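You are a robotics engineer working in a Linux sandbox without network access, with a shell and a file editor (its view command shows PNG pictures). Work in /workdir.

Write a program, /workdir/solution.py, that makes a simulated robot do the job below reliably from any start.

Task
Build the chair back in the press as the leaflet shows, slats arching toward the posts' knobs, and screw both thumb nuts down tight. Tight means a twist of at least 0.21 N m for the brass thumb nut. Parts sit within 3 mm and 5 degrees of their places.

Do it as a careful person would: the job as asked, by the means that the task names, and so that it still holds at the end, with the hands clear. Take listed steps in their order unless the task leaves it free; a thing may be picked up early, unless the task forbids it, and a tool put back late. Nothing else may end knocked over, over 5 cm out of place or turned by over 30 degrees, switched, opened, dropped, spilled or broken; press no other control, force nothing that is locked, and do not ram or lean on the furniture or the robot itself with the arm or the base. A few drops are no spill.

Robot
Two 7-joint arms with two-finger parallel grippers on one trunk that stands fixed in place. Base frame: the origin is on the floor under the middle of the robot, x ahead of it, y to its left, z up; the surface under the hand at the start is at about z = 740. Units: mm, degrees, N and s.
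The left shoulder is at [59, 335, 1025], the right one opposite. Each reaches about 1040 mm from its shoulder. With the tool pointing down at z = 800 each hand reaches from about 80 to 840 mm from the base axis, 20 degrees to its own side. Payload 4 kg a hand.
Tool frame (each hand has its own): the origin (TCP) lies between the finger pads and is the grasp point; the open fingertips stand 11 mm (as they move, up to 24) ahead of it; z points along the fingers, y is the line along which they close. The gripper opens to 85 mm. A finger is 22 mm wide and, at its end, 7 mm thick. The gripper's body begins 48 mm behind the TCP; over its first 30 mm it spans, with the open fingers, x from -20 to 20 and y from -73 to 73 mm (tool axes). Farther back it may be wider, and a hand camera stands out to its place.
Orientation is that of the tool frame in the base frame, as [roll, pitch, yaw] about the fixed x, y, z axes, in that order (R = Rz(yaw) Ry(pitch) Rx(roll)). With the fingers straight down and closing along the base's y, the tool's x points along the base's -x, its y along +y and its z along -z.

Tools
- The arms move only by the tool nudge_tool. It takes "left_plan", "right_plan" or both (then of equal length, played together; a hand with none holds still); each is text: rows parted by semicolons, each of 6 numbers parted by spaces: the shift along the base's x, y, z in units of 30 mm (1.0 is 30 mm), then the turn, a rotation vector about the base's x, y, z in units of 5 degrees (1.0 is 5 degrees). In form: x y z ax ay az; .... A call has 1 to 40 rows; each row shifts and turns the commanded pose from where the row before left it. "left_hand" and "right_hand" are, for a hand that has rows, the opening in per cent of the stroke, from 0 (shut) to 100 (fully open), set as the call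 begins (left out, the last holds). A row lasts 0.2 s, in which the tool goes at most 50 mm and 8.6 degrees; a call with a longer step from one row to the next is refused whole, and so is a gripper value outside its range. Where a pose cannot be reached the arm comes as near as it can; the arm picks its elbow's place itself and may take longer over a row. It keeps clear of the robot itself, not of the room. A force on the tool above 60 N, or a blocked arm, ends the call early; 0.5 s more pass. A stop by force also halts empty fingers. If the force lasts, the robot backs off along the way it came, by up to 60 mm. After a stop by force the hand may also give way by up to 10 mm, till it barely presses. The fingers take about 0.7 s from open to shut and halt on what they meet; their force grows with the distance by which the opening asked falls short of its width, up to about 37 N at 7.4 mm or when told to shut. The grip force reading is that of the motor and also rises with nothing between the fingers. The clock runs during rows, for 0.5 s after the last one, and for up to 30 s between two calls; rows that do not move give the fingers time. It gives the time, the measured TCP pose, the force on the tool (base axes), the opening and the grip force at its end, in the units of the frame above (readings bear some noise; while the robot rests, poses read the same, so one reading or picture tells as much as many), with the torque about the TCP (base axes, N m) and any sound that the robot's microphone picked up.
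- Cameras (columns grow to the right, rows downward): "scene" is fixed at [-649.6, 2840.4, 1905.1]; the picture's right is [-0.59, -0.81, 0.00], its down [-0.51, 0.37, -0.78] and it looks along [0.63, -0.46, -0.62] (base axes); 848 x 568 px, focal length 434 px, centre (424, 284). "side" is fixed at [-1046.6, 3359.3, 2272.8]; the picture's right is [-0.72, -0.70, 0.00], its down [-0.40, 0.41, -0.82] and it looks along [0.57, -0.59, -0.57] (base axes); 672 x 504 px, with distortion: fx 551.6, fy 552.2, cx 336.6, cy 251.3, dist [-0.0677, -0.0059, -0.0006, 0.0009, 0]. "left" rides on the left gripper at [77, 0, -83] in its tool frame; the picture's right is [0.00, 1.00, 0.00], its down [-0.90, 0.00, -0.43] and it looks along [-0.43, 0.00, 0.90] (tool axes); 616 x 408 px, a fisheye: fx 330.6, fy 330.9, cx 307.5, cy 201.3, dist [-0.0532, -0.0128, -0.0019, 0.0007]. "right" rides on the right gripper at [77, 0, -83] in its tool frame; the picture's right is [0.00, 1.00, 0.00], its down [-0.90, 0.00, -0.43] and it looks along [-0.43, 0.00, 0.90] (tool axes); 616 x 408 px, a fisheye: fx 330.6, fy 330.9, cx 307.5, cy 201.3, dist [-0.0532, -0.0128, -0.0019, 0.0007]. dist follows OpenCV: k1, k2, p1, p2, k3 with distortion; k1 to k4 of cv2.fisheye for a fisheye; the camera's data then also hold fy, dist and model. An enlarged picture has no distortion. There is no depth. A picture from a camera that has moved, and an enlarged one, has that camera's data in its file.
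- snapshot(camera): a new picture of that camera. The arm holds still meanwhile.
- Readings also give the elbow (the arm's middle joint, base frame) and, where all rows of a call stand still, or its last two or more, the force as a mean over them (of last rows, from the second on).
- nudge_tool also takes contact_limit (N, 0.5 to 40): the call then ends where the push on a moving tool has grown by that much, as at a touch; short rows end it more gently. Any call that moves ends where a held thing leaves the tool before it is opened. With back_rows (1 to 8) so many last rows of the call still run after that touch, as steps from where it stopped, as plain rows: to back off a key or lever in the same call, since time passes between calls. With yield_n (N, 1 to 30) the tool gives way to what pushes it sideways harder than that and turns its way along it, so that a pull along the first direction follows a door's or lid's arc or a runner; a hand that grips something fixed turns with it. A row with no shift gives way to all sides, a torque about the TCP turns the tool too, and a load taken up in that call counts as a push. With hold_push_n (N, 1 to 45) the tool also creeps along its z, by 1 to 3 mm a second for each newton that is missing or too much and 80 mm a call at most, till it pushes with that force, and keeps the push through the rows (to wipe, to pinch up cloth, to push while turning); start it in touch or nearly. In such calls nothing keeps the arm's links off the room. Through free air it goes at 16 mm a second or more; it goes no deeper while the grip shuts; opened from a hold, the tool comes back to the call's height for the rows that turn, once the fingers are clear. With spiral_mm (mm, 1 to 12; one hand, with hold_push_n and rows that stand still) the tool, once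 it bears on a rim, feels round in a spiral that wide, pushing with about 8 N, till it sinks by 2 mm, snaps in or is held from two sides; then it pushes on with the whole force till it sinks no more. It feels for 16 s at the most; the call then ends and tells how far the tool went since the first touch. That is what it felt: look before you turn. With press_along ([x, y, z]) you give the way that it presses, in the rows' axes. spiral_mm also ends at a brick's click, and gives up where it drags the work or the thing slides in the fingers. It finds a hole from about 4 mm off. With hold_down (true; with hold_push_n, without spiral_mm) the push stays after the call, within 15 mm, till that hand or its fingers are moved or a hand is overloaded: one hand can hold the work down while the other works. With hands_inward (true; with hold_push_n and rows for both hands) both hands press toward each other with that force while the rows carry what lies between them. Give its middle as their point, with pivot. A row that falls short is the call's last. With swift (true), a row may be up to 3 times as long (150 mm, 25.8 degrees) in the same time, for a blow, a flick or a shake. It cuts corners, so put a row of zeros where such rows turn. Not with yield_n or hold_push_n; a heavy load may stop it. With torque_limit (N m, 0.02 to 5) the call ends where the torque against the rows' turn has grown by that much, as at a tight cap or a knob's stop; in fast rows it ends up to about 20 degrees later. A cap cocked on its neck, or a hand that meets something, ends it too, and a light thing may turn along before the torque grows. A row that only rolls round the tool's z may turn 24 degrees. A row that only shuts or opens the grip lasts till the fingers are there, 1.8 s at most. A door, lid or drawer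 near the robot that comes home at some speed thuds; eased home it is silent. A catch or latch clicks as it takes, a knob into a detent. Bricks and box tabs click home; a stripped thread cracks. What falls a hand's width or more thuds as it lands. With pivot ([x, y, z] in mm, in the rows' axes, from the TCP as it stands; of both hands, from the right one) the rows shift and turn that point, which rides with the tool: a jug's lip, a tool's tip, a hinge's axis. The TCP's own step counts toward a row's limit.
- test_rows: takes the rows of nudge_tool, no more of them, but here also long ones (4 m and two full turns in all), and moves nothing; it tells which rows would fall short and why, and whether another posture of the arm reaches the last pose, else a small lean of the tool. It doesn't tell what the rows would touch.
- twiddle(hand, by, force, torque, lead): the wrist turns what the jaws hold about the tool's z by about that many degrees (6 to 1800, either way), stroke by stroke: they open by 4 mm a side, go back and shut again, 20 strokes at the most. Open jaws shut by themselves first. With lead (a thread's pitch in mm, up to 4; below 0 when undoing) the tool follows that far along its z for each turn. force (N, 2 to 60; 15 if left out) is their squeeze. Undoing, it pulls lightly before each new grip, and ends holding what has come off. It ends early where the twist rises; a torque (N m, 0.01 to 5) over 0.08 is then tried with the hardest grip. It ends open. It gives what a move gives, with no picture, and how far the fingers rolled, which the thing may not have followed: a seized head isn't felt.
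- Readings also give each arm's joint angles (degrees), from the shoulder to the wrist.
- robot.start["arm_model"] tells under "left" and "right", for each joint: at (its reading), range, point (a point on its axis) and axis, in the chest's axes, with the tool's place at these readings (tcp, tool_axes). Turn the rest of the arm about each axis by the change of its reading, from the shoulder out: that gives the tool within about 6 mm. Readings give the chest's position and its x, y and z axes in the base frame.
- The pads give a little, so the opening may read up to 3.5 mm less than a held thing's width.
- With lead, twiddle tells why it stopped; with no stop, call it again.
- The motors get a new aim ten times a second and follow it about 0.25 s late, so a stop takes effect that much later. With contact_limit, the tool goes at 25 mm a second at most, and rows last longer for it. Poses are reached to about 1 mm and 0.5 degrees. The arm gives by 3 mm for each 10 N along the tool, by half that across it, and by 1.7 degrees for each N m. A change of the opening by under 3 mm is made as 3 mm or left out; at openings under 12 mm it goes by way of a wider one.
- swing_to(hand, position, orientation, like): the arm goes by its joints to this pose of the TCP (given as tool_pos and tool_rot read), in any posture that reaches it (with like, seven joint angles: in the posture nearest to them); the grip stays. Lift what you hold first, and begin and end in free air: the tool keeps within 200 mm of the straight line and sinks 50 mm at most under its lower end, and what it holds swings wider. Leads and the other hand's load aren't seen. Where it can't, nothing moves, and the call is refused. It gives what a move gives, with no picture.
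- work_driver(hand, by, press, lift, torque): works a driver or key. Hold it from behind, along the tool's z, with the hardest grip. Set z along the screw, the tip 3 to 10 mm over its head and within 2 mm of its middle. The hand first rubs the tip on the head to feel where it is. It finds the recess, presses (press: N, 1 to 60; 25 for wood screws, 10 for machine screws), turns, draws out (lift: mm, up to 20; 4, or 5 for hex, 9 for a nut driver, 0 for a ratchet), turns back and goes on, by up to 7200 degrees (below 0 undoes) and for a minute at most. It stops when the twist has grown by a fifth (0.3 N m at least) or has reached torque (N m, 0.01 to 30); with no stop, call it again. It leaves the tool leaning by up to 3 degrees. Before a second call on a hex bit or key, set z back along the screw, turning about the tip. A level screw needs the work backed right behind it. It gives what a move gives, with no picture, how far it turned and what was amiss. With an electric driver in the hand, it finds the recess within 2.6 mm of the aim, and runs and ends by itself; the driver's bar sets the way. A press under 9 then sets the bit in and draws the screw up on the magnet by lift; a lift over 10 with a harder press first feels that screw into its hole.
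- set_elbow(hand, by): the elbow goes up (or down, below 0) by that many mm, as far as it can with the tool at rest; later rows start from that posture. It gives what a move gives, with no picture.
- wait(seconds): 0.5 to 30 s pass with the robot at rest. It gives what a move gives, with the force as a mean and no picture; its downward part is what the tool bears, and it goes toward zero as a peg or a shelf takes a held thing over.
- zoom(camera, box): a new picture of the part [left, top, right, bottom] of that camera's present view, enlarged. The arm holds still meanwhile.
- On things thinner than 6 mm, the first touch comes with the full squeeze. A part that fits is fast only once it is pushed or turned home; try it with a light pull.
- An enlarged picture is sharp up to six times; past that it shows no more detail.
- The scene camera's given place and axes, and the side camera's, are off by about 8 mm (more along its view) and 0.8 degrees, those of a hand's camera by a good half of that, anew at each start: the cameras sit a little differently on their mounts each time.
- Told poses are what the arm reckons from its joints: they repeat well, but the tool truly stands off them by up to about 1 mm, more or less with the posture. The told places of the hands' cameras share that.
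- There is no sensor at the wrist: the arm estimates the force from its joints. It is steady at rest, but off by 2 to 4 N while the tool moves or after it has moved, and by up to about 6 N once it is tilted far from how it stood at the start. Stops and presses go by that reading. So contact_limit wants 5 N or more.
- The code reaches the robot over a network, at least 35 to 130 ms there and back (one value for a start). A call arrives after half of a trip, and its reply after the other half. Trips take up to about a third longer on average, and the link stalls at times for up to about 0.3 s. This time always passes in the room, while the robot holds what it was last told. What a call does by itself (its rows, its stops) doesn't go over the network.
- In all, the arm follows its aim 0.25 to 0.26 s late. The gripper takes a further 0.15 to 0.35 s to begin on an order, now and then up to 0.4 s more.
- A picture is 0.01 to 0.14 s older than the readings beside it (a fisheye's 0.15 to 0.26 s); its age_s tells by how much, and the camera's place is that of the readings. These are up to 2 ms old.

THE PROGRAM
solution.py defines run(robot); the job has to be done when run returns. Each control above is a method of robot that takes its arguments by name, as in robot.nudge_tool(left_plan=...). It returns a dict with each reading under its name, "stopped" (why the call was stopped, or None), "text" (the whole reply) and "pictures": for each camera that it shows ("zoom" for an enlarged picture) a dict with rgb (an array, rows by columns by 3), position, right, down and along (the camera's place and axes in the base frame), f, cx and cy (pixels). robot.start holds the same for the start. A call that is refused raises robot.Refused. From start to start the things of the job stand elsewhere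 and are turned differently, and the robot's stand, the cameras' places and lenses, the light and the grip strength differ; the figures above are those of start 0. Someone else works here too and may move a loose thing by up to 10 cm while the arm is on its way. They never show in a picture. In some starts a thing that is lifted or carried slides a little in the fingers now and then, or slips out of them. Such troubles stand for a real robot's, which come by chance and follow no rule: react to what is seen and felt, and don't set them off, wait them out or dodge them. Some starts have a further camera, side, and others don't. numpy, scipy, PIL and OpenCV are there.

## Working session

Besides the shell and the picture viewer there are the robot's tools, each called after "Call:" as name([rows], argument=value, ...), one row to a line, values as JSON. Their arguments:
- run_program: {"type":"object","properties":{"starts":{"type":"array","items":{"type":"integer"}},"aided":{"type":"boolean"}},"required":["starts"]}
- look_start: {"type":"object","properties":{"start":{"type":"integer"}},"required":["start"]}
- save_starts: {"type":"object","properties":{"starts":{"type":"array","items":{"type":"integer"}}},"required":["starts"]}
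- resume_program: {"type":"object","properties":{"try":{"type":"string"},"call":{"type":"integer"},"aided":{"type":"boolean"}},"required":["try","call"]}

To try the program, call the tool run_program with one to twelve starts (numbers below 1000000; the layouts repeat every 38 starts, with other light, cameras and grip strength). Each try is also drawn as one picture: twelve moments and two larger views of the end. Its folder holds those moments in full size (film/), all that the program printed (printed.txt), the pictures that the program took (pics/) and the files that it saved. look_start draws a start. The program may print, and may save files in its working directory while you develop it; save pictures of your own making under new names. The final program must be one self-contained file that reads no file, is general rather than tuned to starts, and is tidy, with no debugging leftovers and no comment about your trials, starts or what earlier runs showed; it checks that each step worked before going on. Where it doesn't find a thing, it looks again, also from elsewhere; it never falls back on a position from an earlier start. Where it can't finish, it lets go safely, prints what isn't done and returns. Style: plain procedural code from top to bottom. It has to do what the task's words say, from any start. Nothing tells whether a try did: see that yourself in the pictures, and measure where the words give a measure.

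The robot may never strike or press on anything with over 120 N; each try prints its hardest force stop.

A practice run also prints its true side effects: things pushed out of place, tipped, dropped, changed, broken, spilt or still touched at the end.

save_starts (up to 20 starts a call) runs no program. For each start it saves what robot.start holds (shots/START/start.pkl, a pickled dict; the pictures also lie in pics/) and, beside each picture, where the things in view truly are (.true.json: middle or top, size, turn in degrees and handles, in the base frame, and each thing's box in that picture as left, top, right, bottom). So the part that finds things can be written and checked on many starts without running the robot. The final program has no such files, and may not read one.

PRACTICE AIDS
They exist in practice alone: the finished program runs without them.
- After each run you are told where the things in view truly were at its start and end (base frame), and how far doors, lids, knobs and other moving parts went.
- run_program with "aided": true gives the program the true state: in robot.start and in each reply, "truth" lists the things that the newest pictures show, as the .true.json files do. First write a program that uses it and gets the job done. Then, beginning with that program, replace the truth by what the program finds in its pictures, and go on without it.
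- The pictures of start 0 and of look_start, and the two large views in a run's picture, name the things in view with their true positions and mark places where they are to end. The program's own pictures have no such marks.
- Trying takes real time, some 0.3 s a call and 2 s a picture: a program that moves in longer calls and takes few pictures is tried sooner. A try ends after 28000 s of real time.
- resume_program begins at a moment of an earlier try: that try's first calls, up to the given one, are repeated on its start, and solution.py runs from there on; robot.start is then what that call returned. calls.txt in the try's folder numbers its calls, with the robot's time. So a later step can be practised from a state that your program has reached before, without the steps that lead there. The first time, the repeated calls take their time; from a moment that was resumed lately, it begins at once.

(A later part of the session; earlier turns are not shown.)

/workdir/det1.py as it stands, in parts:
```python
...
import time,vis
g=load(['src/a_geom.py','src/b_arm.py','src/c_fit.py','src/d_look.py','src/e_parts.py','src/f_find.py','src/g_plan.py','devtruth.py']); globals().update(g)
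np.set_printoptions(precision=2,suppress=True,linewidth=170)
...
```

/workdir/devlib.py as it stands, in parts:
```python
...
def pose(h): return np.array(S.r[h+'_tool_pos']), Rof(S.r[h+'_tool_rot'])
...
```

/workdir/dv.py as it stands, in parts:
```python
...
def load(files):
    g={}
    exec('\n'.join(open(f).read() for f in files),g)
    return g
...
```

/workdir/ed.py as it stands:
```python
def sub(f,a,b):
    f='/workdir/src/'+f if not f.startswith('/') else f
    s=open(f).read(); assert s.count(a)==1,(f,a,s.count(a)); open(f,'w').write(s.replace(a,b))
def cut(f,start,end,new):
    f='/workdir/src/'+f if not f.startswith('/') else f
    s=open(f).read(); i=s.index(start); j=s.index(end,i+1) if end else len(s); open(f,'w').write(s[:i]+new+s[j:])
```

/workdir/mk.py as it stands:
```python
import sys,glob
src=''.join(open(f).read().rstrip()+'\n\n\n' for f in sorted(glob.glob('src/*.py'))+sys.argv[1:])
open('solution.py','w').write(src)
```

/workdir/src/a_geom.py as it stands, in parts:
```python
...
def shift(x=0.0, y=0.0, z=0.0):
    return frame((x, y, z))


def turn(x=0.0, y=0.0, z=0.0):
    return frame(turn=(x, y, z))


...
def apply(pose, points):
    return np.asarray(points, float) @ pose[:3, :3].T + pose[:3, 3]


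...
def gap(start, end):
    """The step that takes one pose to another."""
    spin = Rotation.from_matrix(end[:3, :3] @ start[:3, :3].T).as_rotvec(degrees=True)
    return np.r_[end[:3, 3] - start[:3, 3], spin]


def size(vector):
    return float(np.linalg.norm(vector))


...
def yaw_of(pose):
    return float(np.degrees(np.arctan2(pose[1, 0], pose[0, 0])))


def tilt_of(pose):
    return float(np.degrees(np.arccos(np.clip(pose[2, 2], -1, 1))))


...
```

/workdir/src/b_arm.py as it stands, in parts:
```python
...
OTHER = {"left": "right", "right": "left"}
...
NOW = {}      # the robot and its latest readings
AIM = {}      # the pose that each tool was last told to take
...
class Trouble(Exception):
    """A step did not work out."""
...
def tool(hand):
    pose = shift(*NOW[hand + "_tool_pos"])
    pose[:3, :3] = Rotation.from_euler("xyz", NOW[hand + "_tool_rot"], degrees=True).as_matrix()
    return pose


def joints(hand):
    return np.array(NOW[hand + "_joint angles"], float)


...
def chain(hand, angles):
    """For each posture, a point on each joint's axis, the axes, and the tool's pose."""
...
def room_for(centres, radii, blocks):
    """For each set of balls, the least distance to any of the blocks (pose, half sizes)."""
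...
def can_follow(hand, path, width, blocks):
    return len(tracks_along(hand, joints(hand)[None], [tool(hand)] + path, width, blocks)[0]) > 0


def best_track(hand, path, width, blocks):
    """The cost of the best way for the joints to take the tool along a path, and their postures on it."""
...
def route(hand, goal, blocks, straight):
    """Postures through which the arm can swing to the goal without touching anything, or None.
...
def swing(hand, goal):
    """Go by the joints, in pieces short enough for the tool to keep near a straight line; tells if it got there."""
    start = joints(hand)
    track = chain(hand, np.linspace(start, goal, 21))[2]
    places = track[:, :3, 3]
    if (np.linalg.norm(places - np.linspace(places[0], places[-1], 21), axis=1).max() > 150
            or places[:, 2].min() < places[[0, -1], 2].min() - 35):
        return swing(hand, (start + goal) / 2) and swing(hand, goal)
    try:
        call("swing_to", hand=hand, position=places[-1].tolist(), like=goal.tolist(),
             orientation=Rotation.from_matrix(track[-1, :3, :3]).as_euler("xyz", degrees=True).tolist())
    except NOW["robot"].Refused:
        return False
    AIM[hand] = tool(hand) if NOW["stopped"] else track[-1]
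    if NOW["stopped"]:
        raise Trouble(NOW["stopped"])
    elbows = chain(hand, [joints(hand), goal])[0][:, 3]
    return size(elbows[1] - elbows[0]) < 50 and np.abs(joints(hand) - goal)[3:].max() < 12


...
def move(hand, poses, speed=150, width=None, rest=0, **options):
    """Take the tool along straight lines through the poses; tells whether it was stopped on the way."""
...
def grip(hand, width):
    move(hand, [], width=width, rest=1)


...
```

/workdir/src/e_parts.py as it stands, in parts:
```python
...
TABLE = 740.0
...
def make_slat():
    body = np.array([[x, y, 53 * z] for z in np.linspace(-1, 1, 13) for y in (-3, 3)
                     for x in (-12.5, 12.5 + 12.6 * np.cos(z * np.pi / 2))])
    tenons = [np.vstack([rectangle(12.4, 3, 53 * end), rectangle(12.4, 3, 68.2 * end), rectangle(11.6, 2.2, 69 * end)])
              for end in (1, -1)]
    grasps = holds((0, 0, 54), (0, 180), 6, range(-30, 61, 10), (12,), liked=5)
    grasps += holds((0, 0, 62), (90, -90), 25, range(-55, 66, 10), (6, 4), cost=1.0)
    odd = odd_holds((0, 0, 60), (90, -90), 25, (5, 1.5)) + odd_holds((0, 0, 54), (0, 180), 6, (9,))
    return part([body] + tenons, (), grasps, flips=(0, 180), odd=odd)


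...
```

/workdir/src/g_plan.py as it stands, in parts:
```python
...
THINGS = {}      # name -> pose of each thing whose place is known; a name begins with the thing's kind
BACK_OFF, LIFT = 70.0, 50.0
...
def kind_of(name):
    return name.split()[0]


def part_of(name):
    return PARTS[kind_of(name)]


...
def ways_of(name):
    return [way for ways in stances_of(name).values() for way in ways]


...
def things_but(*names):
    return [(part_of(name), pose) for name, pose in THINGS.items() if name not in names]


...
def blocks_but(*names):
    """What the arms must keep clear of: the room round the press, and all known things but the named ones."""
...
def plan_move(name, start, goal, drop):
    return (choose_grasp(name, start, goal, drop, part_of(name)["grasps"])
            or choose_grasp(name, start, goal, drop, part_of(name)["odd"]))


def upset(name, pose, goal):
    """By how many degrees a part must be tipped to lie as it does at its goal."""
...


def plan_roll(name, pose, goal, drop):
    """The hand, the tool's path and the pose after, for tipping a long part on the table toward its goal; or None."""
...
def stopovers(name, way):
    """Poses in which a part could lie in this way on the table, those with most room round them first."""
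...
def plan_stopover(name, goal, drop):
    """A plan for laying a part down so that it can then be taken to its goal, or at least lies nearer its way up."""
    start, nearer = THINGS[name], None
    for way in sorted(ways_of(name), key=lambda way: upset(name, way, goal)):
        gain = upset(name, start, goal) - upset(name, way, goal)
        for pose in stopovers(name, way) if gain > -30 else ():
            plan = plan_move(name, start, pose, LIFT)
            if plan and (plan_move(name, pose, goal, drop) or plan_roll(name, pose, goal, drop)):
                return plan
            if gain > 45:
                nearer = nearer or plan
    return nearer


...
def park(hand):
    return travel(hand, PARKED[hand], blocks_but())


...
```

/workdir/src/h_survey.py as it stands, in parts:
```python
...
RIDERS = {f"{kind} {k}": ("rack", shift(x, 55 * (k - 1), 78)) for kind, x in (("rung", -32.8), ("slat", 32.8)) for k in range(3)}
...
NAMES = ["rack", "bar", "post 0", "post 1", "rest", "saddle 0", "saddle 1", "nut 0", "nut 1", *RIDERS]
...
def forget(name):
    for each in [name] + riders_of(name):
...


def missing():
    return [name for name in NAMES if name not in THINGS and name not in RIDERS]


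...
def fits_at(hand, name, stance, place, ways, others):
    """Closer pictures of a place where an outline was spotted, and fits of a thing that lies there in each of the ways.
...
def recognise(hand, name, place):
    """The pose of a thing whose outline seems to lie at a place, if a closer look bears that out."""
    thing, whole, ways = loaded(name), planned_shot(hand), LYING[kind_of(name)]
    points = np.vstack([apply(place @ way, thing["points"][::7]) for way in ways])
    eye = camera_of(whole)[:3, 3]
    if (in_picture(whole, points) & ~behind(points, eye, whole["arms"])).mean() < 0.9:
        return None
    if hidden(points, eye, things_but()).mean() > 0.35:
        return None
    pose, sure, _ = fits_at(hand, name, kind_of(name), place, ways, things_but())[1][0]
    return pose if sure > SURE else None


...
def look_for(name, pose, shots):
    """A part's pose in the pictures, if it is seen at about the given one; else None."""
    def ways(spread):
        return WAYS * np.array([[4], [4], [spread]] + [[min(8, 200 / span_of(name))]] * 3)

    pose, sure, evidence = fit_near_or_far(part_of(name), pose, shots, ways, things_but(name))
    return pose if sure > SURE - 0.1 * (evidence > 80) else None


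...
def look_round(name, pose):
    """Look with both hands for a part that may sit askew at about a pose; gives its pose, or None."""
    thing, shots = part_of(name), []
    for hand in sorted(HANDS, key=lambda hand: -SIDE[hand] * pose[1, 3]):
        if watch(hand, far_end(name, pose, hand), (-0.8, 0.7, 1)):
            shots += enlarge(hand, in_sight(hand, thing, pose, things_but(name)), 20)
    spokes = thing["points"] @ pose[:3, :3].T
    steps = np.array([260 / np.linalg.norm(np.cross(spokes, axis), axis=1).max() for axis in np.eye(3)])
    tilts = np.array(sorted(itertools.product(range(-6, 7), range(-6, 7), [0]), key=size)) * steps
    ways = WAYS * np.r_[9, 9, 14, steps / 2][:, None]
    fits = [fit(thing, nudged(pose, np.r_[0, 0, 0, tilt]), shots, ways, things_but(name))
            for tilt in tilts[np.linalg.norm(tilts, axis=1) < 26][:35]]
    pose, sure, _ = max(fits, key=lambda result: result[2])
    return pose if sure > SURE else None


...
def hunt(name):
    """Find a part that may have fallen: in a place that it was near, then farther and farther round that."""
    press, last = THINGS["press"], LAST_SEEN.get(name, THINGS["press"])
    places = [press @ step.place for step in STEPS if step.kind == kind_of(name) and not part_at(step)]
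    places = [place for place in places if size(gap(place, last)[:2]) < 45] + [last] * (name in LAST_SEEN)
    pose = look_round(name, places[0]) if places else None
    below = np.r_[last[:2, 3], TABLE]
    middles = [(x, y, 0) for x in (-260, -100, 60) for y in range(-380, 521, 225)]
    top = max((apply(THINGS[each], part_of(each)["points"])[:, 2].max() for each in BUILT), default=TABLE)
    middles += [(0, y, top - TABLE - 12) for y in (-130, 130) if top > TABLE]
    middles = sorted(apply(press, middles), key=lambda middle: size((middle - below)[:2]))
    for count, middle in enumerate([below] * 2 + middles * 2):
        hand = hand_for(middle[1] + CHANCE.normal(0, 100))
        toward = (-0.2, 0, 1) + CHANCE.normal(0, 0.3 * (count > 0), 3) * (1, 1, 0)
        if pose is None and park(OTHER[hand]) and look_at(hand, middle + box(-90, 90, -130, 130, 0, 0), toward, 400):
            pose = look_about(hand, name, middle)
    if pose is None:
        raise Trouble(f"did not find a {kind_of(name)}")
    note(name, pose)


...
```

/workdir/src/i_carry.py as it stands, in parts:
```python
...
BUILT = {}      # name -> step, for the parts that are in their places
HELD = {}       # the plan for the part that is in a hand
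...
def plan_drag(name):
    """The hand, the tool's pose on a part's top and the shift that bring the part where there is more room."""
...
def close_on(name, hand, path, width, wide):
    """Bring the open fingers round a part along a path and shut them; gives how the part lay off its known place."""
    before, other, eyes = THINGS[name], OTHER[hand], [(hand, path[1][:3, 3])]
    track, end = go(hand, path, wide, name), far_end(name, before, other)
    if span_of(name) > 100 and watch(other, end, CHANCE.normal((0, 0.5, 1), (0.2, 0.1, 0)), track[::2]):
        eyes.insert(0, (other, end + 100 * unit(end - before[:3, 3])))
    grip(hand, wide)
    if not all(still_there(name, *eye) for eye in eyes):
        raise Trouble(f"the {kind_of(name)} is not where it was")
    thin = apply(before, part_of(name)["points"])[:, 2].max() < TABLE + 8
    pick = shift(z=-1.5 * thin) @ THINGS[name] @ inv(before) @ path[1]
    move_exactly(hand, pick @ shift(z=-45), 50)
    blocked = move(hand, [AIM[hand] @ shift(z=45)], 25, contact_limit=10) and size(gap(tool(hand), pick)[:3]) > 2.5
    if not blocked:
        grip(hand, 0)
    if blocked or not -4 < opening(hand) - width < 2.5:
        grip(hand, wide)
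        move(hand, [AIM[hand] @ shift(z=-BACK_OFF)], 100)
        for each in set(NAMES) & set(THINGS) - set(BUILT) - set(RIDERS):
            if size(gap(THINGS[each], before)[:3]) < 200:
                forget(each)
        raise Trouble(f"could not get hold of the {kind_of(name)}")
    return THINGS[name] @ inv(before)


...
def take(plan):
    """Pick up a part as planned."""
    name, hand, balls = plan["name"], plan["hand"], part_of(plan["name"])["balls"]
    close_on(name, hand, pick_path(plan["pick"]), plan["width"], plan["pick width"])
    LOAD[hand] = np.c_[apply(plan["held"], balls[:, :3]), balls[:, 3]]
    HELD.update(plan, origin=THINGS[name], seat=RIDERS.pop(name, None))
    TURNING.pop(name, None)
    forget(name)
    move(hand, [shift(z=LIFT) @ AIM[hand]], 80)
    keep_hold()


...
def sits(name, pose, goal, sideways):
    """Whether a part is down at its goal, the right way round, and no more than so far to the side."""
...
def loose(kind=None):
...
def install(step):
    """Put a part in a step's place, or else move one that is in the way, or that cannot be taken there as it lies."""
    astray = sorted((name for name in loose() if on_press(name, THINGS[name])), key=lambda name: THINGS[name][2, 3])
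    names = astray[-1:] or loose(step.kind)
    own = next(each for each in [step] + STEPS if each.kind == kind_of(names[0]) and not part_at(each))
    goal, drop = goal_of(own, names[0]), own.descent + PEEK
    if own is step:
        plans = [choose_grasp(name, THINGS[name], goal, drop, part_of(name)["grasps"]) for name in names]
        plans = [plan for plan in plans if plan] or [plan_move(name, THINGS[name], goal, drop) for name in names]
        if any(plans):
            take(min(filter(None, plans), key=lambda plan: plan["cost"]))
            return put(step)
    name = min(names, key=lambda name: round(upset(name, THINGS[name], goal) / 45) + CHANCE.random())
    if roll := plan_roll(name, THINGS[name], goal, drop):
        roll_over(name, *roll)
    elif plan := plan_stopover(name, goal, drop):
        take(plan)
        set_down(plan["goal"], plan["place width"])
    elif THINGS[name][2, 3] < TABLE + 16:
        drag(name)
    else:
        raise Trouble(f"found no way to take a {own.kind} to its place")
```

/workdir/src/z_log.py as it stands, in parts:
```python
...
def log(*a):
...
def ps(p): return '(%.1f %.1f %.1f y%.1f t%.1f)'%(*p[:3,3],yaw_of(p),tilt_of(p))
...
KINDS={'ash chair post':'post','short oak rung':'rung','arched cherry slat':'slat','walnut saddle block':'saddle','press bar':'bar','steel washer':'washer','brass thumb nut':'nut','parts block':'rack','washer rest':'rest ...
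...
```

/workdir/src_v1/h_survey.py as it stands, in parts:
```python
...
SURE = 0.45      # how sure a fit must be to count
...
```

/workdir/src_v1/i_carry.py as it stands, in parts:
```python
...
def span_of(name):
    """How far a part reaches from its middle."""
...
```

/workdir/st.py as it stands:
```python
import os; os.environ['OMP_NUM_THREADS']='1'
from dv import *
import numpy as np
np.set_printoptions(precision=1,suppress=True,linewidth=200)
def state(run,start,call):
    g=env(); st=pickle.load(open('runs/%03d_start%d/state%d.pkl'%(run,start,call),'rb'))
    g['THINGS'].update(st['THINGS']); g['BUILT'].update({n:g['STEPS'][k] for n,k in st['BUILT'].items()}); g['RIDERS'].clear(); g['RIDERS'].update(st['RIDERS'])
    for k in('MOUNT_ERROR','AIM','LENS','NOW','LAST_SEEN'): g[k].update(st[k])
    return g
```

```bash
cd /workdir && cp -r src src_bak4 && python3 - <<'E'
from ed import *
sub('e_parts.py','(90, -90), 25, (5, 1.5))','(90, -90), 25, (5, 0.5))')
sub('b_arm.py','''    start = joints(hand)
    track = chain(hand, np.linspace(start, goal, 21))[2]
    places = track[:, :3, 3]
    if (np.linalg.norm(places - np.linspace(places[0], places[-1], 21), axis=1).max() > 150
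            or places[:, 2].min() < places[[0, -1], 2].min() - 35):
        return swing(hand, (start + goal) / 2) and swing(hand, goal)
''','''    def by_halves():
        return swing(hand, (start + goal) / 2) and swing(hand, goal)

    start = joints(hand)
    track = chain(hand, np.linspace(start, goal, 21))[2]
    places = track[:, :3, 3]
    if (np.linalg.norm(places - np.linspace(places[0], places[-1], 21), axis=1).max() > 150
            or places[:, 2].min() < places[[0, -1], 2].min() - 35):
        return by_halves()
''')
sub('b_arm.py','''Refused:
        return False
''','''Refused:
        return np.abs(goal - start).max() > 25 and by_halves()
''')
sub('h_survey.py','''    pose, sure, _ = fits_at(hand, name, kind_of(name), place, ways, things_but())[1][0]
    return pose if sure > SURE else None
''','''    pose, sure, evidence = fits_at(hand, name, kind_of(name), place, ways, things_but())[1][0]
    return pose if sure > SURE and evidence > (40 if span_of(name) > 150 else 12) else None
''')
sub('h_survey.py','''    return pose if sure > SURE - 0.1 * (evidence > 80) else None
''','''    return pose if sure > (0.15 if evidence > 50 else SURE) else None
''')
sub('h_survey.py','''    spokes = thing["points"] @ pose[:3, :3].T
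''','''    seated = look_for(name, pose, shots)
    if seated is not None and sits(name, seated, pose, 4):
        return seated
    spokes = thing["points"] @ pose[:3, :3].T
''')
sub('h_survey.py','''    if pose is None:
        raise Trouble(f"did not find a {kind_of(name)}")
''','''    if pose is None:
        forget_round(press, np.inf)      # it may have been taken for something else
        raise Trouble(f"did not find a {kind_of(name)}")
''')
sub('h_survey.py','''def missing():''','''def forget_round(pose, radius):
    """Forget the places of the loose things near a pose."""
    for name in set(NAMES) & set(THINGS) - set(BUILT) - set(RIDERS):
        if size(gap(THINGS[name], pose)[:3]) < radius:
            forget(name)


def missing():''')
sub('i_carry.py','''        for each in set(NAMES) & set(THINGS) - set(BUILT) - set(RIDERS):
            if size(gap(THINGS[each], before)[:3]) < 200:
                forget(each)
''','''        forget_round(before, 200)
''')
sub('i_carry.py','''    move(hand, [shift(z=LIFT) @ AIM[hand]], 80)
    goals =''','''    if can_follow(hand, [shift(z=LIFT) @ AIM[hand]], width, blocks_but()):
        move(hand, [shift(z=LIFT) @ AIM[hand]], 80)
    goals =''')
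E
python3 mk.py; cat dv.py | head -30; for s in 76 78 79 81 82 85 86 87 88 91; do echo -n "$s: "; grep -m1 calibrate runs/044_start$s/log.txt | cut -c1-50 | tr '\n' ' '; ls runs/044_start$s/state*.pkl | sed 's/.*state//;s/.pkl//' | sort -n | tr '\n' ' '; echo; done; ls runs/043_start39/state*.pkl | sed 's/.*state//;s/.pkl//' | sort -n | tr '\n' ' '
```

```text
import pickle,glob,sys,os
def load(files):
    g={}
    exec('\n'.join(open(f).read() for f in files),g)
    return g
def draw(g,shot,things,sc=1,others=(),gam=.8):
    import numpy as np,cv2
    im=(255*(shot['rgb'][...,::-1]/255.)**gam).astype(np.uint8)
    im=cv2.resize(im,None,fx=sc,fy=sc,interpolation=cv2.INTER_CUBIC)
    for k,(part,pose) in enumerate(things):
        idx=g['visible_edges'](part,pose,shot,[t for j,t in enumerate(things) if j!=k]+list(others))[0]
        uv=(g['project'](shot,g['apply'](pose,part['points'][idx]))+.5)*sc-.5
        for u in uv: cv2.circle(im,(int(u[0]*16),int(u[1]*16)),int(12*max(1,sc*.6)),(255,0,0) if k%2==0 else (0,200,0),-1,cv2.LINE_AA,4)
    return im
def sheet(ims,cols,name='v/a.png',sc=1):
    import numpy as np,cv2
    h=max(i.shape[0] for i in ims); w=max(i.shape[1] for i in ims)
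    ims=[np.pad(i,((0,h-i.shape[0]),(0,w-i.shape[1]),(0,0))) for i in ims]
    while len(ims)%cols: ims.append(ims[0]*0)
    m=np.vstack([np.hstack(ims[i:i+cols]) for i in range(0,len(ims),cols)])
    if sc!=1: m=cv2.resize(m,None,fx=sc,fy=sc,interpolation=cv2.INTER_AREA)
    cv2.imwrite(name,m)
def env():
    return load(sorted(f for f in glob.glob('src/*.py') if 'z_log' not in f)+['devtruth.py'])
def retone(s):
    import numpy as np,cv2
    return dict(s,tone=np.log(cv2.GaussianBlur(s["rgb"].astype(np.float32), (0, 0), 0.6) + 25.0))
76:   fit5 calibrate  r sure 0.39 ev 98 moved [1.3 0.  20 86 116 144 172 200 248 275 320 348 376 432 458 478 555 
78:   fit5 calibrate  r sure 0.44 ev 117 moved [-1.3   20 73 104 134 162 187 213 243 271 317 345 373 395 456 481 502 596 
79:   fit5 calibrate  r sure 0.41 ev 122 moved [-0.6   20 84 110 138 166 196 226 253 300 326 352 404 430 452 574 
81:   fit5 calibrate  r sure 0.51 ev 123 moved [ 3.4 - 20 82 109 139 168 198 227 255 300 330 356 410 433 454 467 593 
82:   fit5 calibrate  r sure 0.46 ev 117 moved [1.1 0. 20 122 154 181 209 236 265 293 338 366 393 446 470 491 587 
85:   fit5 calibrate  r sure 0.41 ev 101 moved [-0.2   20 85 116 143 168 200 227 250 294 318 328 360 417 441 462 557 
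86:   fit5 calibrate  r sure 0.50 ev 120 moved [-2.2   21 72 141 174 201 225 249 277 302 328 373 399 412 462 519 540 559 653 
87:   fit5 calibrate  r sure 0.47 ev 108 moved [ 0.5 - 21 88 115 141 170 200 226 255 301 327 353 407 430 448 556 
88:   fit5 calibrate  r sure 0.49 ev 126 moved [0.3 0. 20 108 138 167 196 225 252 278 356 1029 1051 1063 1113 1137 1193 1216 1238 1337 
91:   fit5 calibrate  r sure 0.39 ev 74 moved [ 2.2 -2 21 91 121 147 173 206 237 266 310 339 364 416 442 461 471 490 618 737 754 
22 82 88 108 136 173 200 226 250 278 308 336 361 403 429 453 503 526 545 661 
```

```bash
cd /workdir && cat > cover.py <<'E'
from st import *
import glob,time,sys
RUN,START=int(sys.argv[1]),int(sys.argv[2]); KINDS=sys.argv[3].split(','); N=int(sys.argv[4]) if len(sys.argv)>4 else 3
calls=sorted(int(f.split('state')[-1][:-4]) for f in glob.glob('runs/%03d_start%d/state*.pkl'%(RUN,START)))
rng=np.random.default_rng(START)
for kind in KINDS:
    for c in calls[1:]:
        g=state(RUN,START,c)
        step=next((s for s in g['STEPS'] if not g['part_at'](s)),None)
        if step and step.kind==kind and not g['missing'](): break
    else: print('no state for',kind); continue
    globals().update(g); name=loose(kind)[0]; RIDERS.pop(name,None)
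    others=[n for n in loose(kind) if n!=name]
    g['loose']=(lambda L: lambda k=None:[n for n in L(k) if n not in others])(g['loose'])
    seq=[]
    class Done(Exception): pass
    def take(plan): g['HELD'].update(plan)
    def put(step): seq.append('put'); raise Done
    def set_down(goal,w): seq.append('stop'); THINGS[name]=goal
    def roll_over(n,h,path,after): seq.append('roll'); THINGS[name]=after
    def drag(n): s=plan_drag(n)[2]; seq.append('drag'); THINGS[name]=shift(*s)@THINGS[name]
    g.update(take=take,put=put,set_down=set_down,roll_over=roll_over,drag=drag)
    press=THINGS['press']; print(kind,'press',press[:2,3].round())
    for w,way in enumerate(ways_of(name)):
        for k in range(N):
            for tries in range(5000):
                x=rng.uniform(-300,130) if k%2 else rng.uniform(-130,130)
                pose=press@shift(x,rng.uniform(-400,400))@turn(z=rng.uniform(0,360))@way
                pts=apply(pose,part_of(name)['points'][::4])
                if room_for(pts[None],np.zeros(len(pts)),blocks_but(name)[1:])[0]>0.5: break
            THINGS[name]=pose; seq.clear(); t=time.time()
            try:
                for _ in range(9): install(step)
                seq.append('ENDLESS')
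            except Done: pass
            except Trouble as e: seq.append('FAIL '+str(e))
            print('  way',w,(pose[:3,3]-press[:3,3]).round(),round(yaw_of(pose)),' '.join(seq),'%.0fs'%(time.time()-t),flush=True)
E
(timeout 560 python3 cover.py 44 76 slat,rung,washer 5 > c1.txt 2>&1 &) ; timeout 560 python3 cover.py 43 39 slat,rung,washer 5 > c2.txt 2>&1; sleep 5; cat c1.txt c2.txt
```

```text
slat press [602.  10.]
  way 0 [ 17. 373.   3.] 170 stop put 2s
  way 0 [-300. -374.    3.] 172 stop put 3s
  way 0 [ 97. 334.   3.] -4 stop put 3s
  way 0 [-149. -258.    3.] -102 stop put 3s
  way 0 [123. 241.   3.] -87 stop put 2s
rung press [602.  10.]
  way 0 [ 80. 286.   6.] 139 stop put 4s
  way 0 [-261.   -4.    6.] -144 put 2s
  way 0 [-116. -311.    6.] 61 put 1s
  way 0 [-249. -248.    6.] 46 put 2s
  way 0 [ 87. 140.   6.] -121 put 1s
washer press [602.  10.]
  way 0 [87. 70.  2.] 168 put 2s
  way 0 [-194.  -25.    2.] 9 put 2s
  way 0 [-77.  60.   2.] -81 put 2s
  way 0 [ -72. -203.    2.] 62 put 3s
  way 0 [ -84. -137.    2.] 82 put 2s
slat press [803. -40.]
  way 0 [ 73. 243.   3.] 8 FAIL found no way to take a slat 2s
  way 0 [120. 183.   3.] -163 FAIL found no way to take a slat 1s
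  way 0 [ 47. 379.   3.] 130 put 0s
  way 0 [-261.   33.    3.] -33 put 1s
  way 0 [ 77. 265.   3.] -10 drag drag FAIL found no way to take a slat 4s
rung press [803. -40.]
  way 0 [ 57. 309.   6.] 15 drag stop put 6s
  way 0 [ -89. -124.    6.] 89 drag put 3s
  way 0 [ 97. 103.   6.] -137 drag drag drag drag drag drag drag drag drag ENDLESS 13s
  way 0 [  66. -259.    6.] 107 FAIL found no way to take a rung 1s
  way 0 [126. 324.   6.] 49 drag drag drag FAIL found no way to take a rung 5s
washer press [803. -40.]
  way 0 [-59. 257.   2.] -37 put 2s
  way 0 [-280.  -63.    2.] -64 put 2s
  way 0 [-61. 228.   2.] 155 put 2s
  way 0 [ -98. -311.    2.] -139 stop put 8s
  way 0 [-123. -265.    2.] -160 put 2s
```

```bash
cd /workdir && for s in 76 78 79 81 82 83 85 86 87 88 91; do python3 -c "
import pickle,glob
f=sorted(glob.glob('runs/044_start$s/state*.pkl'))[0]
print($s,pickle.load(open(f,'rb'))['THINGS']['press'][:2,3].round(),end='; ')"; done; echo; (timeout 570 python3 cover.py 44 79 slat,rung,washer,saddle,nut,bar,post 4 > c1.txt 2>&1 &) ; timeout 570 python3 cover.py 44 87 slat,rung,washer,saddle,nut,bar,post 4 > c2.txt 2>&1; sleep 5; for f in c1.txt c2.txt; do grep -c way $f; grep -e press -e FAIL -e ENDLESS -e Error $f; done
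```

```text
76 [602.  10.]; 78 [702.  10.]; 79 [703.  10.]; 81 [703. -40.]; 82 [653. -40.]; 83 [753.  10.]; 85 [653. -40.]; 86 [652.   9.]; 87 [753.   9.]; 88 [653. -40.]; 91 [752. -40.]; 
78
slat press [703.  10.]
rung press [703.  10.]
washer press [703.  10.]
saddle press [703.  10.]
  way 1 [  77. -209.   12.] 71 FAIL found no way to take a saddle 11s
  way 1 [ 67. -61.  12.] -146 FAIL found no way to take a saddle 5s
  way 2 [ 71. -51.  14.] 53 FAIL found no way to take a saddle 4s
  way 2 [115.   4.  14.] -153 drag FAIL found no way to take a saddle 10s
  way 3 [125. -45.  14.] -34 drag drag drag drag drag drag drag drag drag ENDLESS 40s
  way 4 [83. 95. 25.] -150 FAIL found no way to take a saddle to its place 9s
  way 6 [  98. -139.   25.] -122 FAIL found no way to take a saddle to its place 14s
  way 7 [ 123. -150.   25.] -169 FAIL found no way to take a saddle to its place 3s
  way 7 [ 122. -384.   25.] 148 FAIL found no way to take a saddle to its place 6s
nut press [703.  10.]
  way 0 [ 78. -39.   8.] 171 FAIL found no way to take a nut 3s
  way 0 [128. -50.   8.] 135 FAIL found no way to take a nut 2s
  way 1 [  17. -321.    8.] 29 drag drag drag drag drag drag drag drag drag ENDLESS 148s
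bar press [703.  10.]
  way 0 [111.  -7.  10.] 94 FAIL found no way to take a bar 2s
post press [703.  10.]
  way 1 [113. 146.  14.] 91 drag drag drag drag drag drag drag drag drag ENDLESS 10s
  way 2 [ 60. 165.  14.] -91 drag drag drag drag drag drag drag drag drag ENDLESS 20s
72
slat press [753.   9.]
  way 0 [122. 219.   3.] 18 drag drag FAIL found no way to take a slat 4s
rung press [753.   9.]
washer press [753.   9.]
  way 0 [ 74. 162.   2.] -141 FAIL found no way to take a washer 2s
saddle press [753.   9.]
  way 0 [ 97. -50.  12.] 156 FAIL found no way to take a saddle 2s
  way 1 [76. 32. 12.] 64 FAIL found no way to take a saddle 5s
  way 3 [ -19. -295.   14.] -90 drag drag drag drag drag drag drag drag drag ENDLESS 221s
  way 3 [101. 267.  14.] 73 drag drag drag drag FAIL found no way to take a saddle 12s
  way 5 [ 97. 104.  25.] 172 FAIL found no way to take a saddle to its place 3s
  way 5 [ 94. 337.  25.] 37 FAIL found no way to take a saddle to its place 6s
  way 6 [  94. -142.   25.] 112 FAIL found no way to take a saddle to its place 7s
  way 6 [ 73. 194.  25.] 53 FAIL found no way to take a saddle to its place 7s
  way 7 [129.  63.  25.] -158 FAIL found no way to take a saddle to its place 5s
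nut press [753.   9.]
  way 3 [ 53. -83.  16.] -80 FAIL found no way to take a nut 7s
bar press [753.   9.]
  way 0 [ 93. 122.  10.] 88 FAIL found no way to take a bar 2s
post press [753.   9.]
  way 0 [ 78. 305.  14.] -77 drag drag drag drag drag drag drag drag drag ENDLESS 18s
  way 0 [106. 162.  14.] -87 drag drag drag drag drag drag drag drag drag ENDLESS 18s
  way 0 [ 90. 185.  14.] 84 FAIL found no way to take a post 2s
  way 0 [-275.  111.   14.] -40 roll FAIL found no way to take a post to its place 6s
```

```bash
cd /workdir && cat > cv1.py <<'E'
exec(open('cover.py').read().split("    for w,way in enumerate")[0].replace("N=int(sys.argv[4]) if len(sys.argv)>4 else 3",""))
w,x,y,yaw=map(float,sys.argv[4:8])
THINGS[name]=press@shift(x,y)@turn(z=yaw)@ways_of(name)[int(w)]
print({n:(p[:2,3]-press[:2,3]).round().tolist() for n,p in THINGS.items() if n not in BUILT})
try:
    for _ in range(5):
        t=time.time(); install(step); print(seq[-1],(THINGS[name][:3,3]-press[:3,3]).round(),round(tilt_of(THINGS[name])),round(yaw_of(THINGS[name])),'%.0fs'%(time.time()-t),flush=True)
except Done: print('put')
except Trouble as e: print(e)
E
(python3 cv1.py 44 79 nut 1 17 -321 29 > c1.txt 2>&1 &); python3 cv1.py 44 87 saddle 3 -19 -295 -90 > c2.txt 2>&1; python3 cv1.py 44 87 post 0 -275 111 -40; cat c1.txt c2.txt
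```

```text
post press [753.   9.]
{'press': [0.0, 0.0], 'leaflet': [114.0, -200.0], 'rack': [-127.0, 375.0], 'post 0': [-262.0, 101.0], 'bar': [-81.0, -32.0], 'rest': [-38.0, -376.0], 'washer 0': [-46.0, -341.0], 'washer 1': [-31.0, -410.0], 'saddle 0': [-222.0, -290.0], 'saddle 1': [-215.0, -399.0], 'nut 0': [-289.0, -97.0], 'nut 1': [-142.0, -266.0]}
stop [-203.   47.   14.] 0 101 5s
roll [-191.   50.   16.] 45 101 1s
roll [-179.   52.   14.] 90 101 1s
roll [-166.   55.   16.] 135 101 1s
put
nut press [703.  10.]
{'press': [0.0, 0.0], 'leaflet': [170.0, -140.0], 'rack': [-178.0, 373.0], 'rest': [-48.0, -370.0], 'nut 0': [17.0, -321.0], 'nut 1': [28.0, -403.0]}
drag [  44. -328.    8.] 180 29 11s
drag [  59. -328.    8.] 180 29 17s
drag [  72. -321.    8.] 180 29 14s
drag [  59. -328.    8.] 180 29 15s
drag [  72. -321.    8.] 180 29 14s
saddle press [753.   9.]
{'press': [0.0, 0.0], 'leaflet': [114.0, -200.0], 'rack': [-127.0, 375.0], 'bar': [-81.0, -32.0], 'rest': [-38.0, -376.0], 'washer 0': [-46.0, -341.0], 'washer 1': [-31.0, -410.0], 'saddle 0': [-20.0, -295.0], 'saddle 1': [-215.0, -399.0], 'nut 0': [-289.0, -97.0], 'nut 1': [-142.0, -266.0]}
drag [ -33. -287.   14.] 90 -90 38s
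drag [ -18. -291.   14.] 90 -90 5s
drag [ -33. -287.   14.] 90 -90 37s
drag [ -18. -291.   14.] 90 -90 6s
drag [ -33. -287.   14.] 90 -90 37s
```

```bash
cd /workdir && python3 - <<'E'
from ed import *
sub('g_plan.py','''    """A plan for laying a part down so that it can then be taken to its goal, or at least lies nearer its way up."""
    start, nearer = THINGS[name], None
    for way in sorted(ways_of(name), key=lambda way: upset(name, way, goal)):
        gain = upset(name, start, goal) - upset(name, way, goal)
        for pose in stopovers(name, way) if gain > -30 else ():
            plan = plan_move(name, start, pose, LIFT)
            if plan and (plan_move(name, pose, goal, drop) or plan_roll(name, pose, goal, drop)):
                return plan
            if gain > 45:
                nearer = nearer or plan
    return nearer
''','''    """A plan for laying a part down so that it can then be taken to its goal.

    Failing that, it is laid in the open, as near to its right way up as it can be brought."""
    start, nearest = THINGS[name], None
    for way in sorted(ways_of(name), key=lambda way: upset(name, way, goal)):
        for pose in stopovers(name, way) if upset(name, way, goal) < upset(name, start, goal) + 30 else ():
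            plan = plan_move(name, start, pose, LIFT)
            if plan and (plan_move(name, pose, goal, drop) or plan_roll(name, pose, goal, drop)):
                return plan
            nearest = nearest or plan
    return nearest
''')
sub('i_carry.py','THINGS[name][2, 3] < TABLE + 16:','THINGS[name][2, 3] < TABLE + 40:')
E
cat x5.py; ls x*.py; (python3 cv1.py 44 79 nut 1 17 -321 29 > c1.txt 2>&1 &); python3 cv1.py 44 87 saddle 3 -19 -295 -90 > c2.txt 2>&1; cat c1.txt c2.txt
```

```text
# ---- dev: leaning grasps
def truth_of(kind,near):
    call('snapshot',camera=HELD['hand'] if HELD else 'left')
    c=[(size(np.array(t['centre'])-near),t['centre'],t['yaw'],t['tilt'],np.ptp(t['foot_top_z'])) for t in NOW['truth'] if KINDS.get(t['name'])==kind]
    return min(c)[1:] if c else None
def build():
    find_press(); search()
    for name,w,combos in (('bar',30,((15,45,-2),(15,55,-3),(18,35,-2),(12,55,-1),(15,35,-1),(18,45,-3.5),(18,25,-1))),
                          ('post 0',28,((26,0,-1),(22,10,-1),(22,0,2),(26,10,0),(20,20,-1),(15,25,-1.5)))):
        for lean,pitch,depth in combos:
            pose=THINGS[name]
            x=-9 if w==28 else 0
            grasps=[(side@shift(x)@turn(x=s*lean)@g,w+2,c) for side in (np.eye(4),turn(x=180)) for s in (1,-1) for g,_,c in holds((0,0,0),(0,180),w+2,(pitch,),(depth,))]
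            plan=choose_grasp(name,pose,pose,LIFT,grasps)
            if not plan: log('TRIAL none',name,lean,pitch); continue
            try:
                take(plan); hand=plan['hand']
                a=truth_of(kind_of(name),tool(hand)[:3,3]); w1=opening(hand)
                move(hand,[shift(z=40)@AIM[hand],AIM[hand],shift(z=40)@AIM[hand],AIM[hand]],200)
                b=truth_of(kind_of(name),tool(hand)[:3,3])
                log('TRIAL',name,lean,pitch,depth,ps(pose),a,w1,b,opening(hand))
                keep_hold()
                sink(hand,LIFT-2,0,8); THINGS[name]=pose; let_go(plan['pick width']+4)
            except Trouble as e:
                log('TRIAL failed',name,lean,pitch,depth,e)
                if HELD: let_go(50)
            if name in THINGS: forget(name)
            search()
    raise SystemExit
x1.py
x2.py
x3.py
x4.py
x5.py
xr.py
nut press [703.  10.]
{'press': [0.0, 0.0], 'leaflet': [170.0, -140.0], 'rack': [-178.0, 373.0], 'rest': [-48.0, -370.0], 'nut 0': [17.0, -321.0], 'nut 1': [28.0, -403.0]}
stop [-275.    0.    8.] 180 -101 12s
stop [-277.  -31.   16.] 90 117 1s
put
saddle press [753.   9.]
{'press': [0.0, 0.0], 'leaflet': [114.0, -200.0], 'rack': [-127.0, 375.0], 'bar': [-81.0, -32.0], 'rest': [-38.0, -376.0], 'washer 0': [-46.0, -341.0], 'washer 1': [-31.0, -410.0], 'saddle 0': [-20.0, -295.0], 'saddle 1': [-215.0, -399.0], 'nut 0': [-289.0, -97.0], 'nut 1': [-142.0, -266.0]}
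stop [-200.    0.   14.] 90 13 41s
stop [-200.    0.   12.] 0 -45 2s
put
```

```bash
cd /workdir && cat > x6.py <<'E'
# ---- dev: forced drops on the way
DROPS={'rung':1,'slat':2,'washer':1}
_go=go
DR=np.random.default_rng()
def go(hand,path,width,name):
    k=kind_of(name)
    if HELD and DROPS.get(k,0)>0 and size(gap(HELD['goal'],THINGS['press'])[:1])<5 and name not in DONE_DROP:
        DONE_DROP.add(name); DROPS[k]-=1
        track=best_track(hand,path,width,blocks_but(name))[1]
        park(OTHER[hand])
        stops=route(hand,track[0],blocks_but(),True)
        way=np.array([joints(hand)]+stops); u=np.random.default_rng(int(NOW['clock']*10)).uniform(0.1,0.8)*(len(way)-1)
        for s in way[1:int(u)+1]: swing(hand,s)
        swing(hand,way[int(u)]+(u-int(u))*(way[int(u)+1]-way[int(u)]))
        grip(hand,50); grip(hand,0)
        log('  !! FORCED DROP',name,ps(tool(hand)))
        raise Trouble('forced drop')
    return _go(hand,path,width,name)
DONE_DROP=set()
E
python3 mk.py x6.py
```

```text
(no output)
```

Call:
run_program(starts=[76,79,87,82], aided=true)

```text
start 76: the program ran to its end; ended at 346 s after 277 calls; force stops 0; side effects: lb rung on the floor; picture: runs/045_start76/film.png
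truly, at the start (base frame, mm): ash chair post middle [361.0, -34.0, 754.0], turned -92.0 degrees; ash chair post middle [419.0, 93.0, 754.0], turned -89.0 degrees; short oak rung middle [450.0, 453.0, 818.0], turned -90.0 degrees; short oak rung middle [505.0, 454.0, 818.0], turned -90.0 degrees; short oak rung middle [560.0, 454.0, 818.0], turned -90.0 degrees; arched cherry slat middle [451.0, 382.0, 818.0], turned -90.0 degrees; arched cherry slat middle [506.0, 382.0, 818.0], turned -90.0 degrees; arched cherry slat middle [561.0, 382.0, 818.0], turned -90.0 degrees; walnut saddle block middle [436.0, -351.0, 752.0], turned -29.0 degrees; walnut saddle block middle [341.0, -377.0, 752.0], turned -174.0 degrees; press bar middle [521.0, 27.0, 750.0], turned -88.0 degrees; steel washer middle [621.0, -319.0, 756.0], turned -107.0 degrees; steel washer middle [601.0, -386.0, 756.0], turned -107.0 degrees; brass thumb nut middle [357.0, -292.0, 747.0], turned -87.0 degrees; brass thumb nut middle [414.0, -417.0, 747.0], turned -67.0 degrees
truly, at the end (base frame, mm): ash chair post middle [603.0, 3.0, 782.0], turned -90.0 degrees; ash chair post middle [419.0, 93.0, 754.0], turned -89.0 degrees; short oak rung middle [603.0, 110.0, 851.0], turned -105.0 degrees; short oak rung middle [333.0, 361.0, 7.0], turned 148.0 degrees; short oak rung middle [603.0, 50.0, 851.0], turned -135.0 degrees; arched cherry slat middle [451.0, 381.0, 818.0], turned -90.0 degrees; arched cherry slat middle [506.0, 382.0, 818.0], turned -90.0 degrees; arched cherry slat middle [561.0, 382.0, 818.0], turned -90.0 degrees; walnut saddle block middle [436.0, -351.0, 752.0], turned -29.0 degrees; walnut saddle block middle [341.0, -377.0, 752.0], turned -174.0 degrees; press bar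 middle [521.0, 27.0, 750.0], turned -88.0 degrees; steel washer middle [621.0, -319.0, 756.0], turned -107.0 degrees; steel washer middle [601.0, -386.0, 756.0], turned -107.0 degrees; brass thumb nut middle [357.0, -292.0, 747.0], turned -87.0 degrees; brass thumb nut middle [414.0, -417.0, 747.0], turned -67.0 degrees
Not done: the rungs, the slats, the upper post, the saddles, the bar, the washers, the thumb nuts, tightening the nuts (found no way to take a rung).

start 79: the program ran to its end; ended at 836 s after 554 calls; force stops 0; side effects: none; picture: runs/045_start79/film.png
truly, at the start (base frame, mm): ash chair post middle [454.0, 49.0, 754.0], turned -96.0 degrees; ash chair post middle [523.0, -13.0, 754.0], turned -91.0 degrees; short oak rung middle [462.0, 393.0, 818.0], turned -68.0 degrees; short oak rung middle [513.0, 413.0, 818.0], turned -68.0 degrees; short oak rung middle [564.0, 434.0, 818.0], turned -68.0 degrees; arched cherry slat middle [489.0, 326.0, 818.0], turned -68.0 degrees; arched cherry slat middle [540.0, 347.0, 818.0], turned -68.0 degrees; arched cherry slat middle [591.0, 367.0, 818.0], turned -68.0 degrees; walnut saddle block middle [503.0, -277.0, 752.0], turned -51.0 degrees; walnut saddle block middle [501.0, -353.0, 752.0], turned 95.0 degrees; press bar middle [579.0, -18.0, 750.0], turned -90.0 degrees; steel washer middle [658.0, -326.0, 756.0], turned -95.0 degrees; steel washer middle [652.0, -395.0, 756.0], turned -95.0 degrees; brass thumb nut middle [730.0, -393.0, 747.0], turned 175.0 degrees; brass thumb nut middle [577.0, -347.0, 747.0], turned -102.0 degrees; parts block middle [525.0, 383.0, 751.0], turned -68.0 degrees
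truly, at the end (base frame, mm): ash chair post middle [703.0, 2.0, 782.0], turned -90.0 degrees; ash chair post middle [523.0, -13.0, 754.0], turned -91.0 degrees; short oak rung middle [703.0, 109.0, 851.0], turned -75.0 degrees; short oak rung middle [703.0, 49.0, 851.0], turned -90.0 degrees; short oak rung middle [703.0, 169.0, 851.0], turned -75.0 degrees; arched cherry slat middle [703.0, -82.0, 851.0], turned -90.0 degrees; arched cherry slat middle [703.0, -142.0, 851.0], turned -90.0 degrees; arched cherry slat middle [634.0, 150.0, 743.0], turned 178.0 degrees; walnut saddle block middle [503.0, -277.0, 752.0], turned -51.0 degrees; walnut saddle block middle [501.0, -353.0, 752.0], turned 95.0 degrees; press bar middle [579.0, -18.0, 750.0], turned -90.0 degrees; steel washer middle [658.0, -326.0, 756.0], turned -95.0 degrees; steel washer middle [652.0, -395.0, 756.0], turned -95.0 degrees; brass thumb nut middle [730.0, -393.0, 747.0], turned 175.0 degrees; brass thumb nut middle [577.0, -347.0, 747.0], turned -102.0 degrees
Not done: the slats, the upper post, the saddles, the bar, the washers, the thumb nuts, tightening the nuts (could not get hold of the slat).

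start 87: the program ran to its end; ended at 3366 s after 3259 calls; force stops 0; side effects: none; picture: runs/045_start87/film.png
truly, at the start (base frame, mm): ash chair post middle [530.0, 37.0, 754.0], turned -89.0 degrees; ash chair post middle [611.0, 39.0, 754.0], turned -90.0 degrees; short oak rung middle [568.0, 411.0, 818.0], turned -84.0 degrees; short oak rung middle [622.0, 417.0, 818.0], turned -84.0 degrees; short oak rung middle [677.0, 423.0, 818.0], turned -84.0 degrees; arched cherry slat middle [575.0, 339.0, 818.0], turned -84.0 degrees; arched cherry slat middle [630.0, 345.0, 818.0], turned -84.0 degrees; arched cherry slat middle [685.0, 351.0, 818.0], turned -84.0 degrees; walnut saddle block middle [531.0, -281.0, 752.0], turned -147.0 degrees; walnut saddle block middle [538.0, -389.0, 752.0], turned 56.0 degrees; press bar middle [672.0, -22.0, 750.0], turned -89.0 degrees; steel washer middle [708.0, -332.0, 756.0], turned -78.0 degrees; steel washer middle [722.0, -400.0, 756.0], turned -78.0 degrees; brass thumb nut middle [611.0, -256.0, 747.0], turned 91.0 degrees; brass thumb nut middle [464.0, -88.0, 747.0], turned 77.0 degrees; parts block middle [626.0, 384.0, 751.0], turned -84.0 degrees
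truly, at the end (base frame, mm): ash chair post middle [753.0, 3.0, 782.0], turned -90.0 degrees; ash chair post middle [611.0, 39.0, 754.0], turned -90.0 degrees; short oak rung middle [753.0, 110.0, 851.0], turned -150.0 degrees; short oak rung middle [753.0, 50.0, 851.0], turned -109.0 degrees; short oak rung middle [753.0, 170.0, 851.0], turned 149.0 degrees; arched cherry slat middle [575.0, 339.0, 818.0], turned -84.0 degrees; arched cherry slat middle [623.0, 416.0, 781.0], turned -166.0 degrees; arched cherry slat middle [680.0, 343.0, 818.0], turned -83.0 degrees; walnut saddle block middle [531.0, -281.0, 752.0], turned -147.0 degrees; walnut saddle block middle [538.0, -389.0, 752.0], turned 56.0 degrees; press bar middle [672.0, -22.0, 750.0], turned -89.0 degrees; steel washer middle [708.0, -332.0, 756.0], turned -78.0 degrees; steel washer middle [722.0, -400.0, 756.0], turned -78.0 degrees; brass thumb nut middle [611.0, -256.0, 747.0], turned 91.0 degrees; brass thumb nut middle [464.0, -88.0, 747.0], turned 77.0 degrees
Not done: the slats, the upper post, the saddles, the bar, the washers, the thumb nuts, tightening the nuts (did not find a slat).

start 82: the program ran to its end; ended at 2825 s after 2764 calls; force stops 0; side effects: none; picture: runs/045_start82/film.png
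truly, at the start (base frame, mm): ash chair post middle [398.0, -19.0, 754.0], turned -85.0 degrees; ash chair post middle [488.0, -65.0, 754.0], turned -94.0 degrees; short oak rung middle [497.0, 346.0, 818.0], turned -69.0 degrees; short oak rung middle [549.0, 366.0, 818.0], turned -69.0 degrees; short oak rung middle [600.0, 385.0, 818.0], turned -69.0 degrees; arched cherry slat middle [523.0, 279.0, 818.0], turned -69.0 degrees; arched cherry slat middle [575.0, 298.0, 818.0], turned -69.0 degrees; arched cherry slat middle [626.0, 318.0, 818.0], turned -69.0 degrees; walnut saddle block middle [361.0, -285.0, 752.0], turned -178.0 degrees; walnut saddle block middle [404.0, -417.0, 752.0], turned 169.0 degrees; press bar middle [564.0, -45.0, 750.0], turned -92.0 degrees; steel washer middle [601.0, -362.0, 756.0], turned -88.0 degrees; steel washer middle [604.0, -432.0, 756.0], turned -88.0 degrees; brass thumb nut middle [427.0, -319.0, 747.0], turned 143.0 degrees; brass thumb nut middle [498.0, -391.0, 747.0], turned -171.0 degrees; parts block middle [561.0, 335.0, 751.0], turned -69.0 degrees
truly, at the end (base frame, mm): ash chair post middle [653.0, -48.0, 782.0], turned -90.0 degrees; ash chair post middle [488.0, -65.0, 754.0], turned -94.0 degrees; short oak rung middle [653.0, 59.0, 851.0], turned -105.0 degrees; short oak rung middle [653.0, -1.0, 851.0], turned -90.0 degrees; short oak rung middle [653.0, 119.0, 851.0], turned 165.0 degrees; arched cherry slat middle [411.0, 345.0, 743.0], turned -165.0 degrees; arched cherry slat middle [630.0, -117.0, 792.0], turned 67.0 degrees; arched cherry slat middle [626.0, 318.0, 818.0], turned -69.0 degrees; walnut saddle block middle [361.0, -285.0, 752.0], turned -178.0 degrees; walnut saddle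 block middle [404.0, -417.0, 752.0], turned 169.0 degrees; press bar middle [564.0, -45.0, 750.0], turned -92.0 degrees; steel washer middle [601.0, -362.0, 756.0], turned -88.0 degrees; steel washer middle [604.0, -432.0, 756.0], turned -88.0 degrees; brass thumb nut middle [427.0, -319.0, 747.0], turned 143.0 degrees; brass thumb nut middle [498.0, -391.0, 747.0], turned -171.0 degrees
Not done: the slats, the upper post, the saddles, the bar, the washers, the thumb nuts, tightening the nuts (did not find a slat).
```

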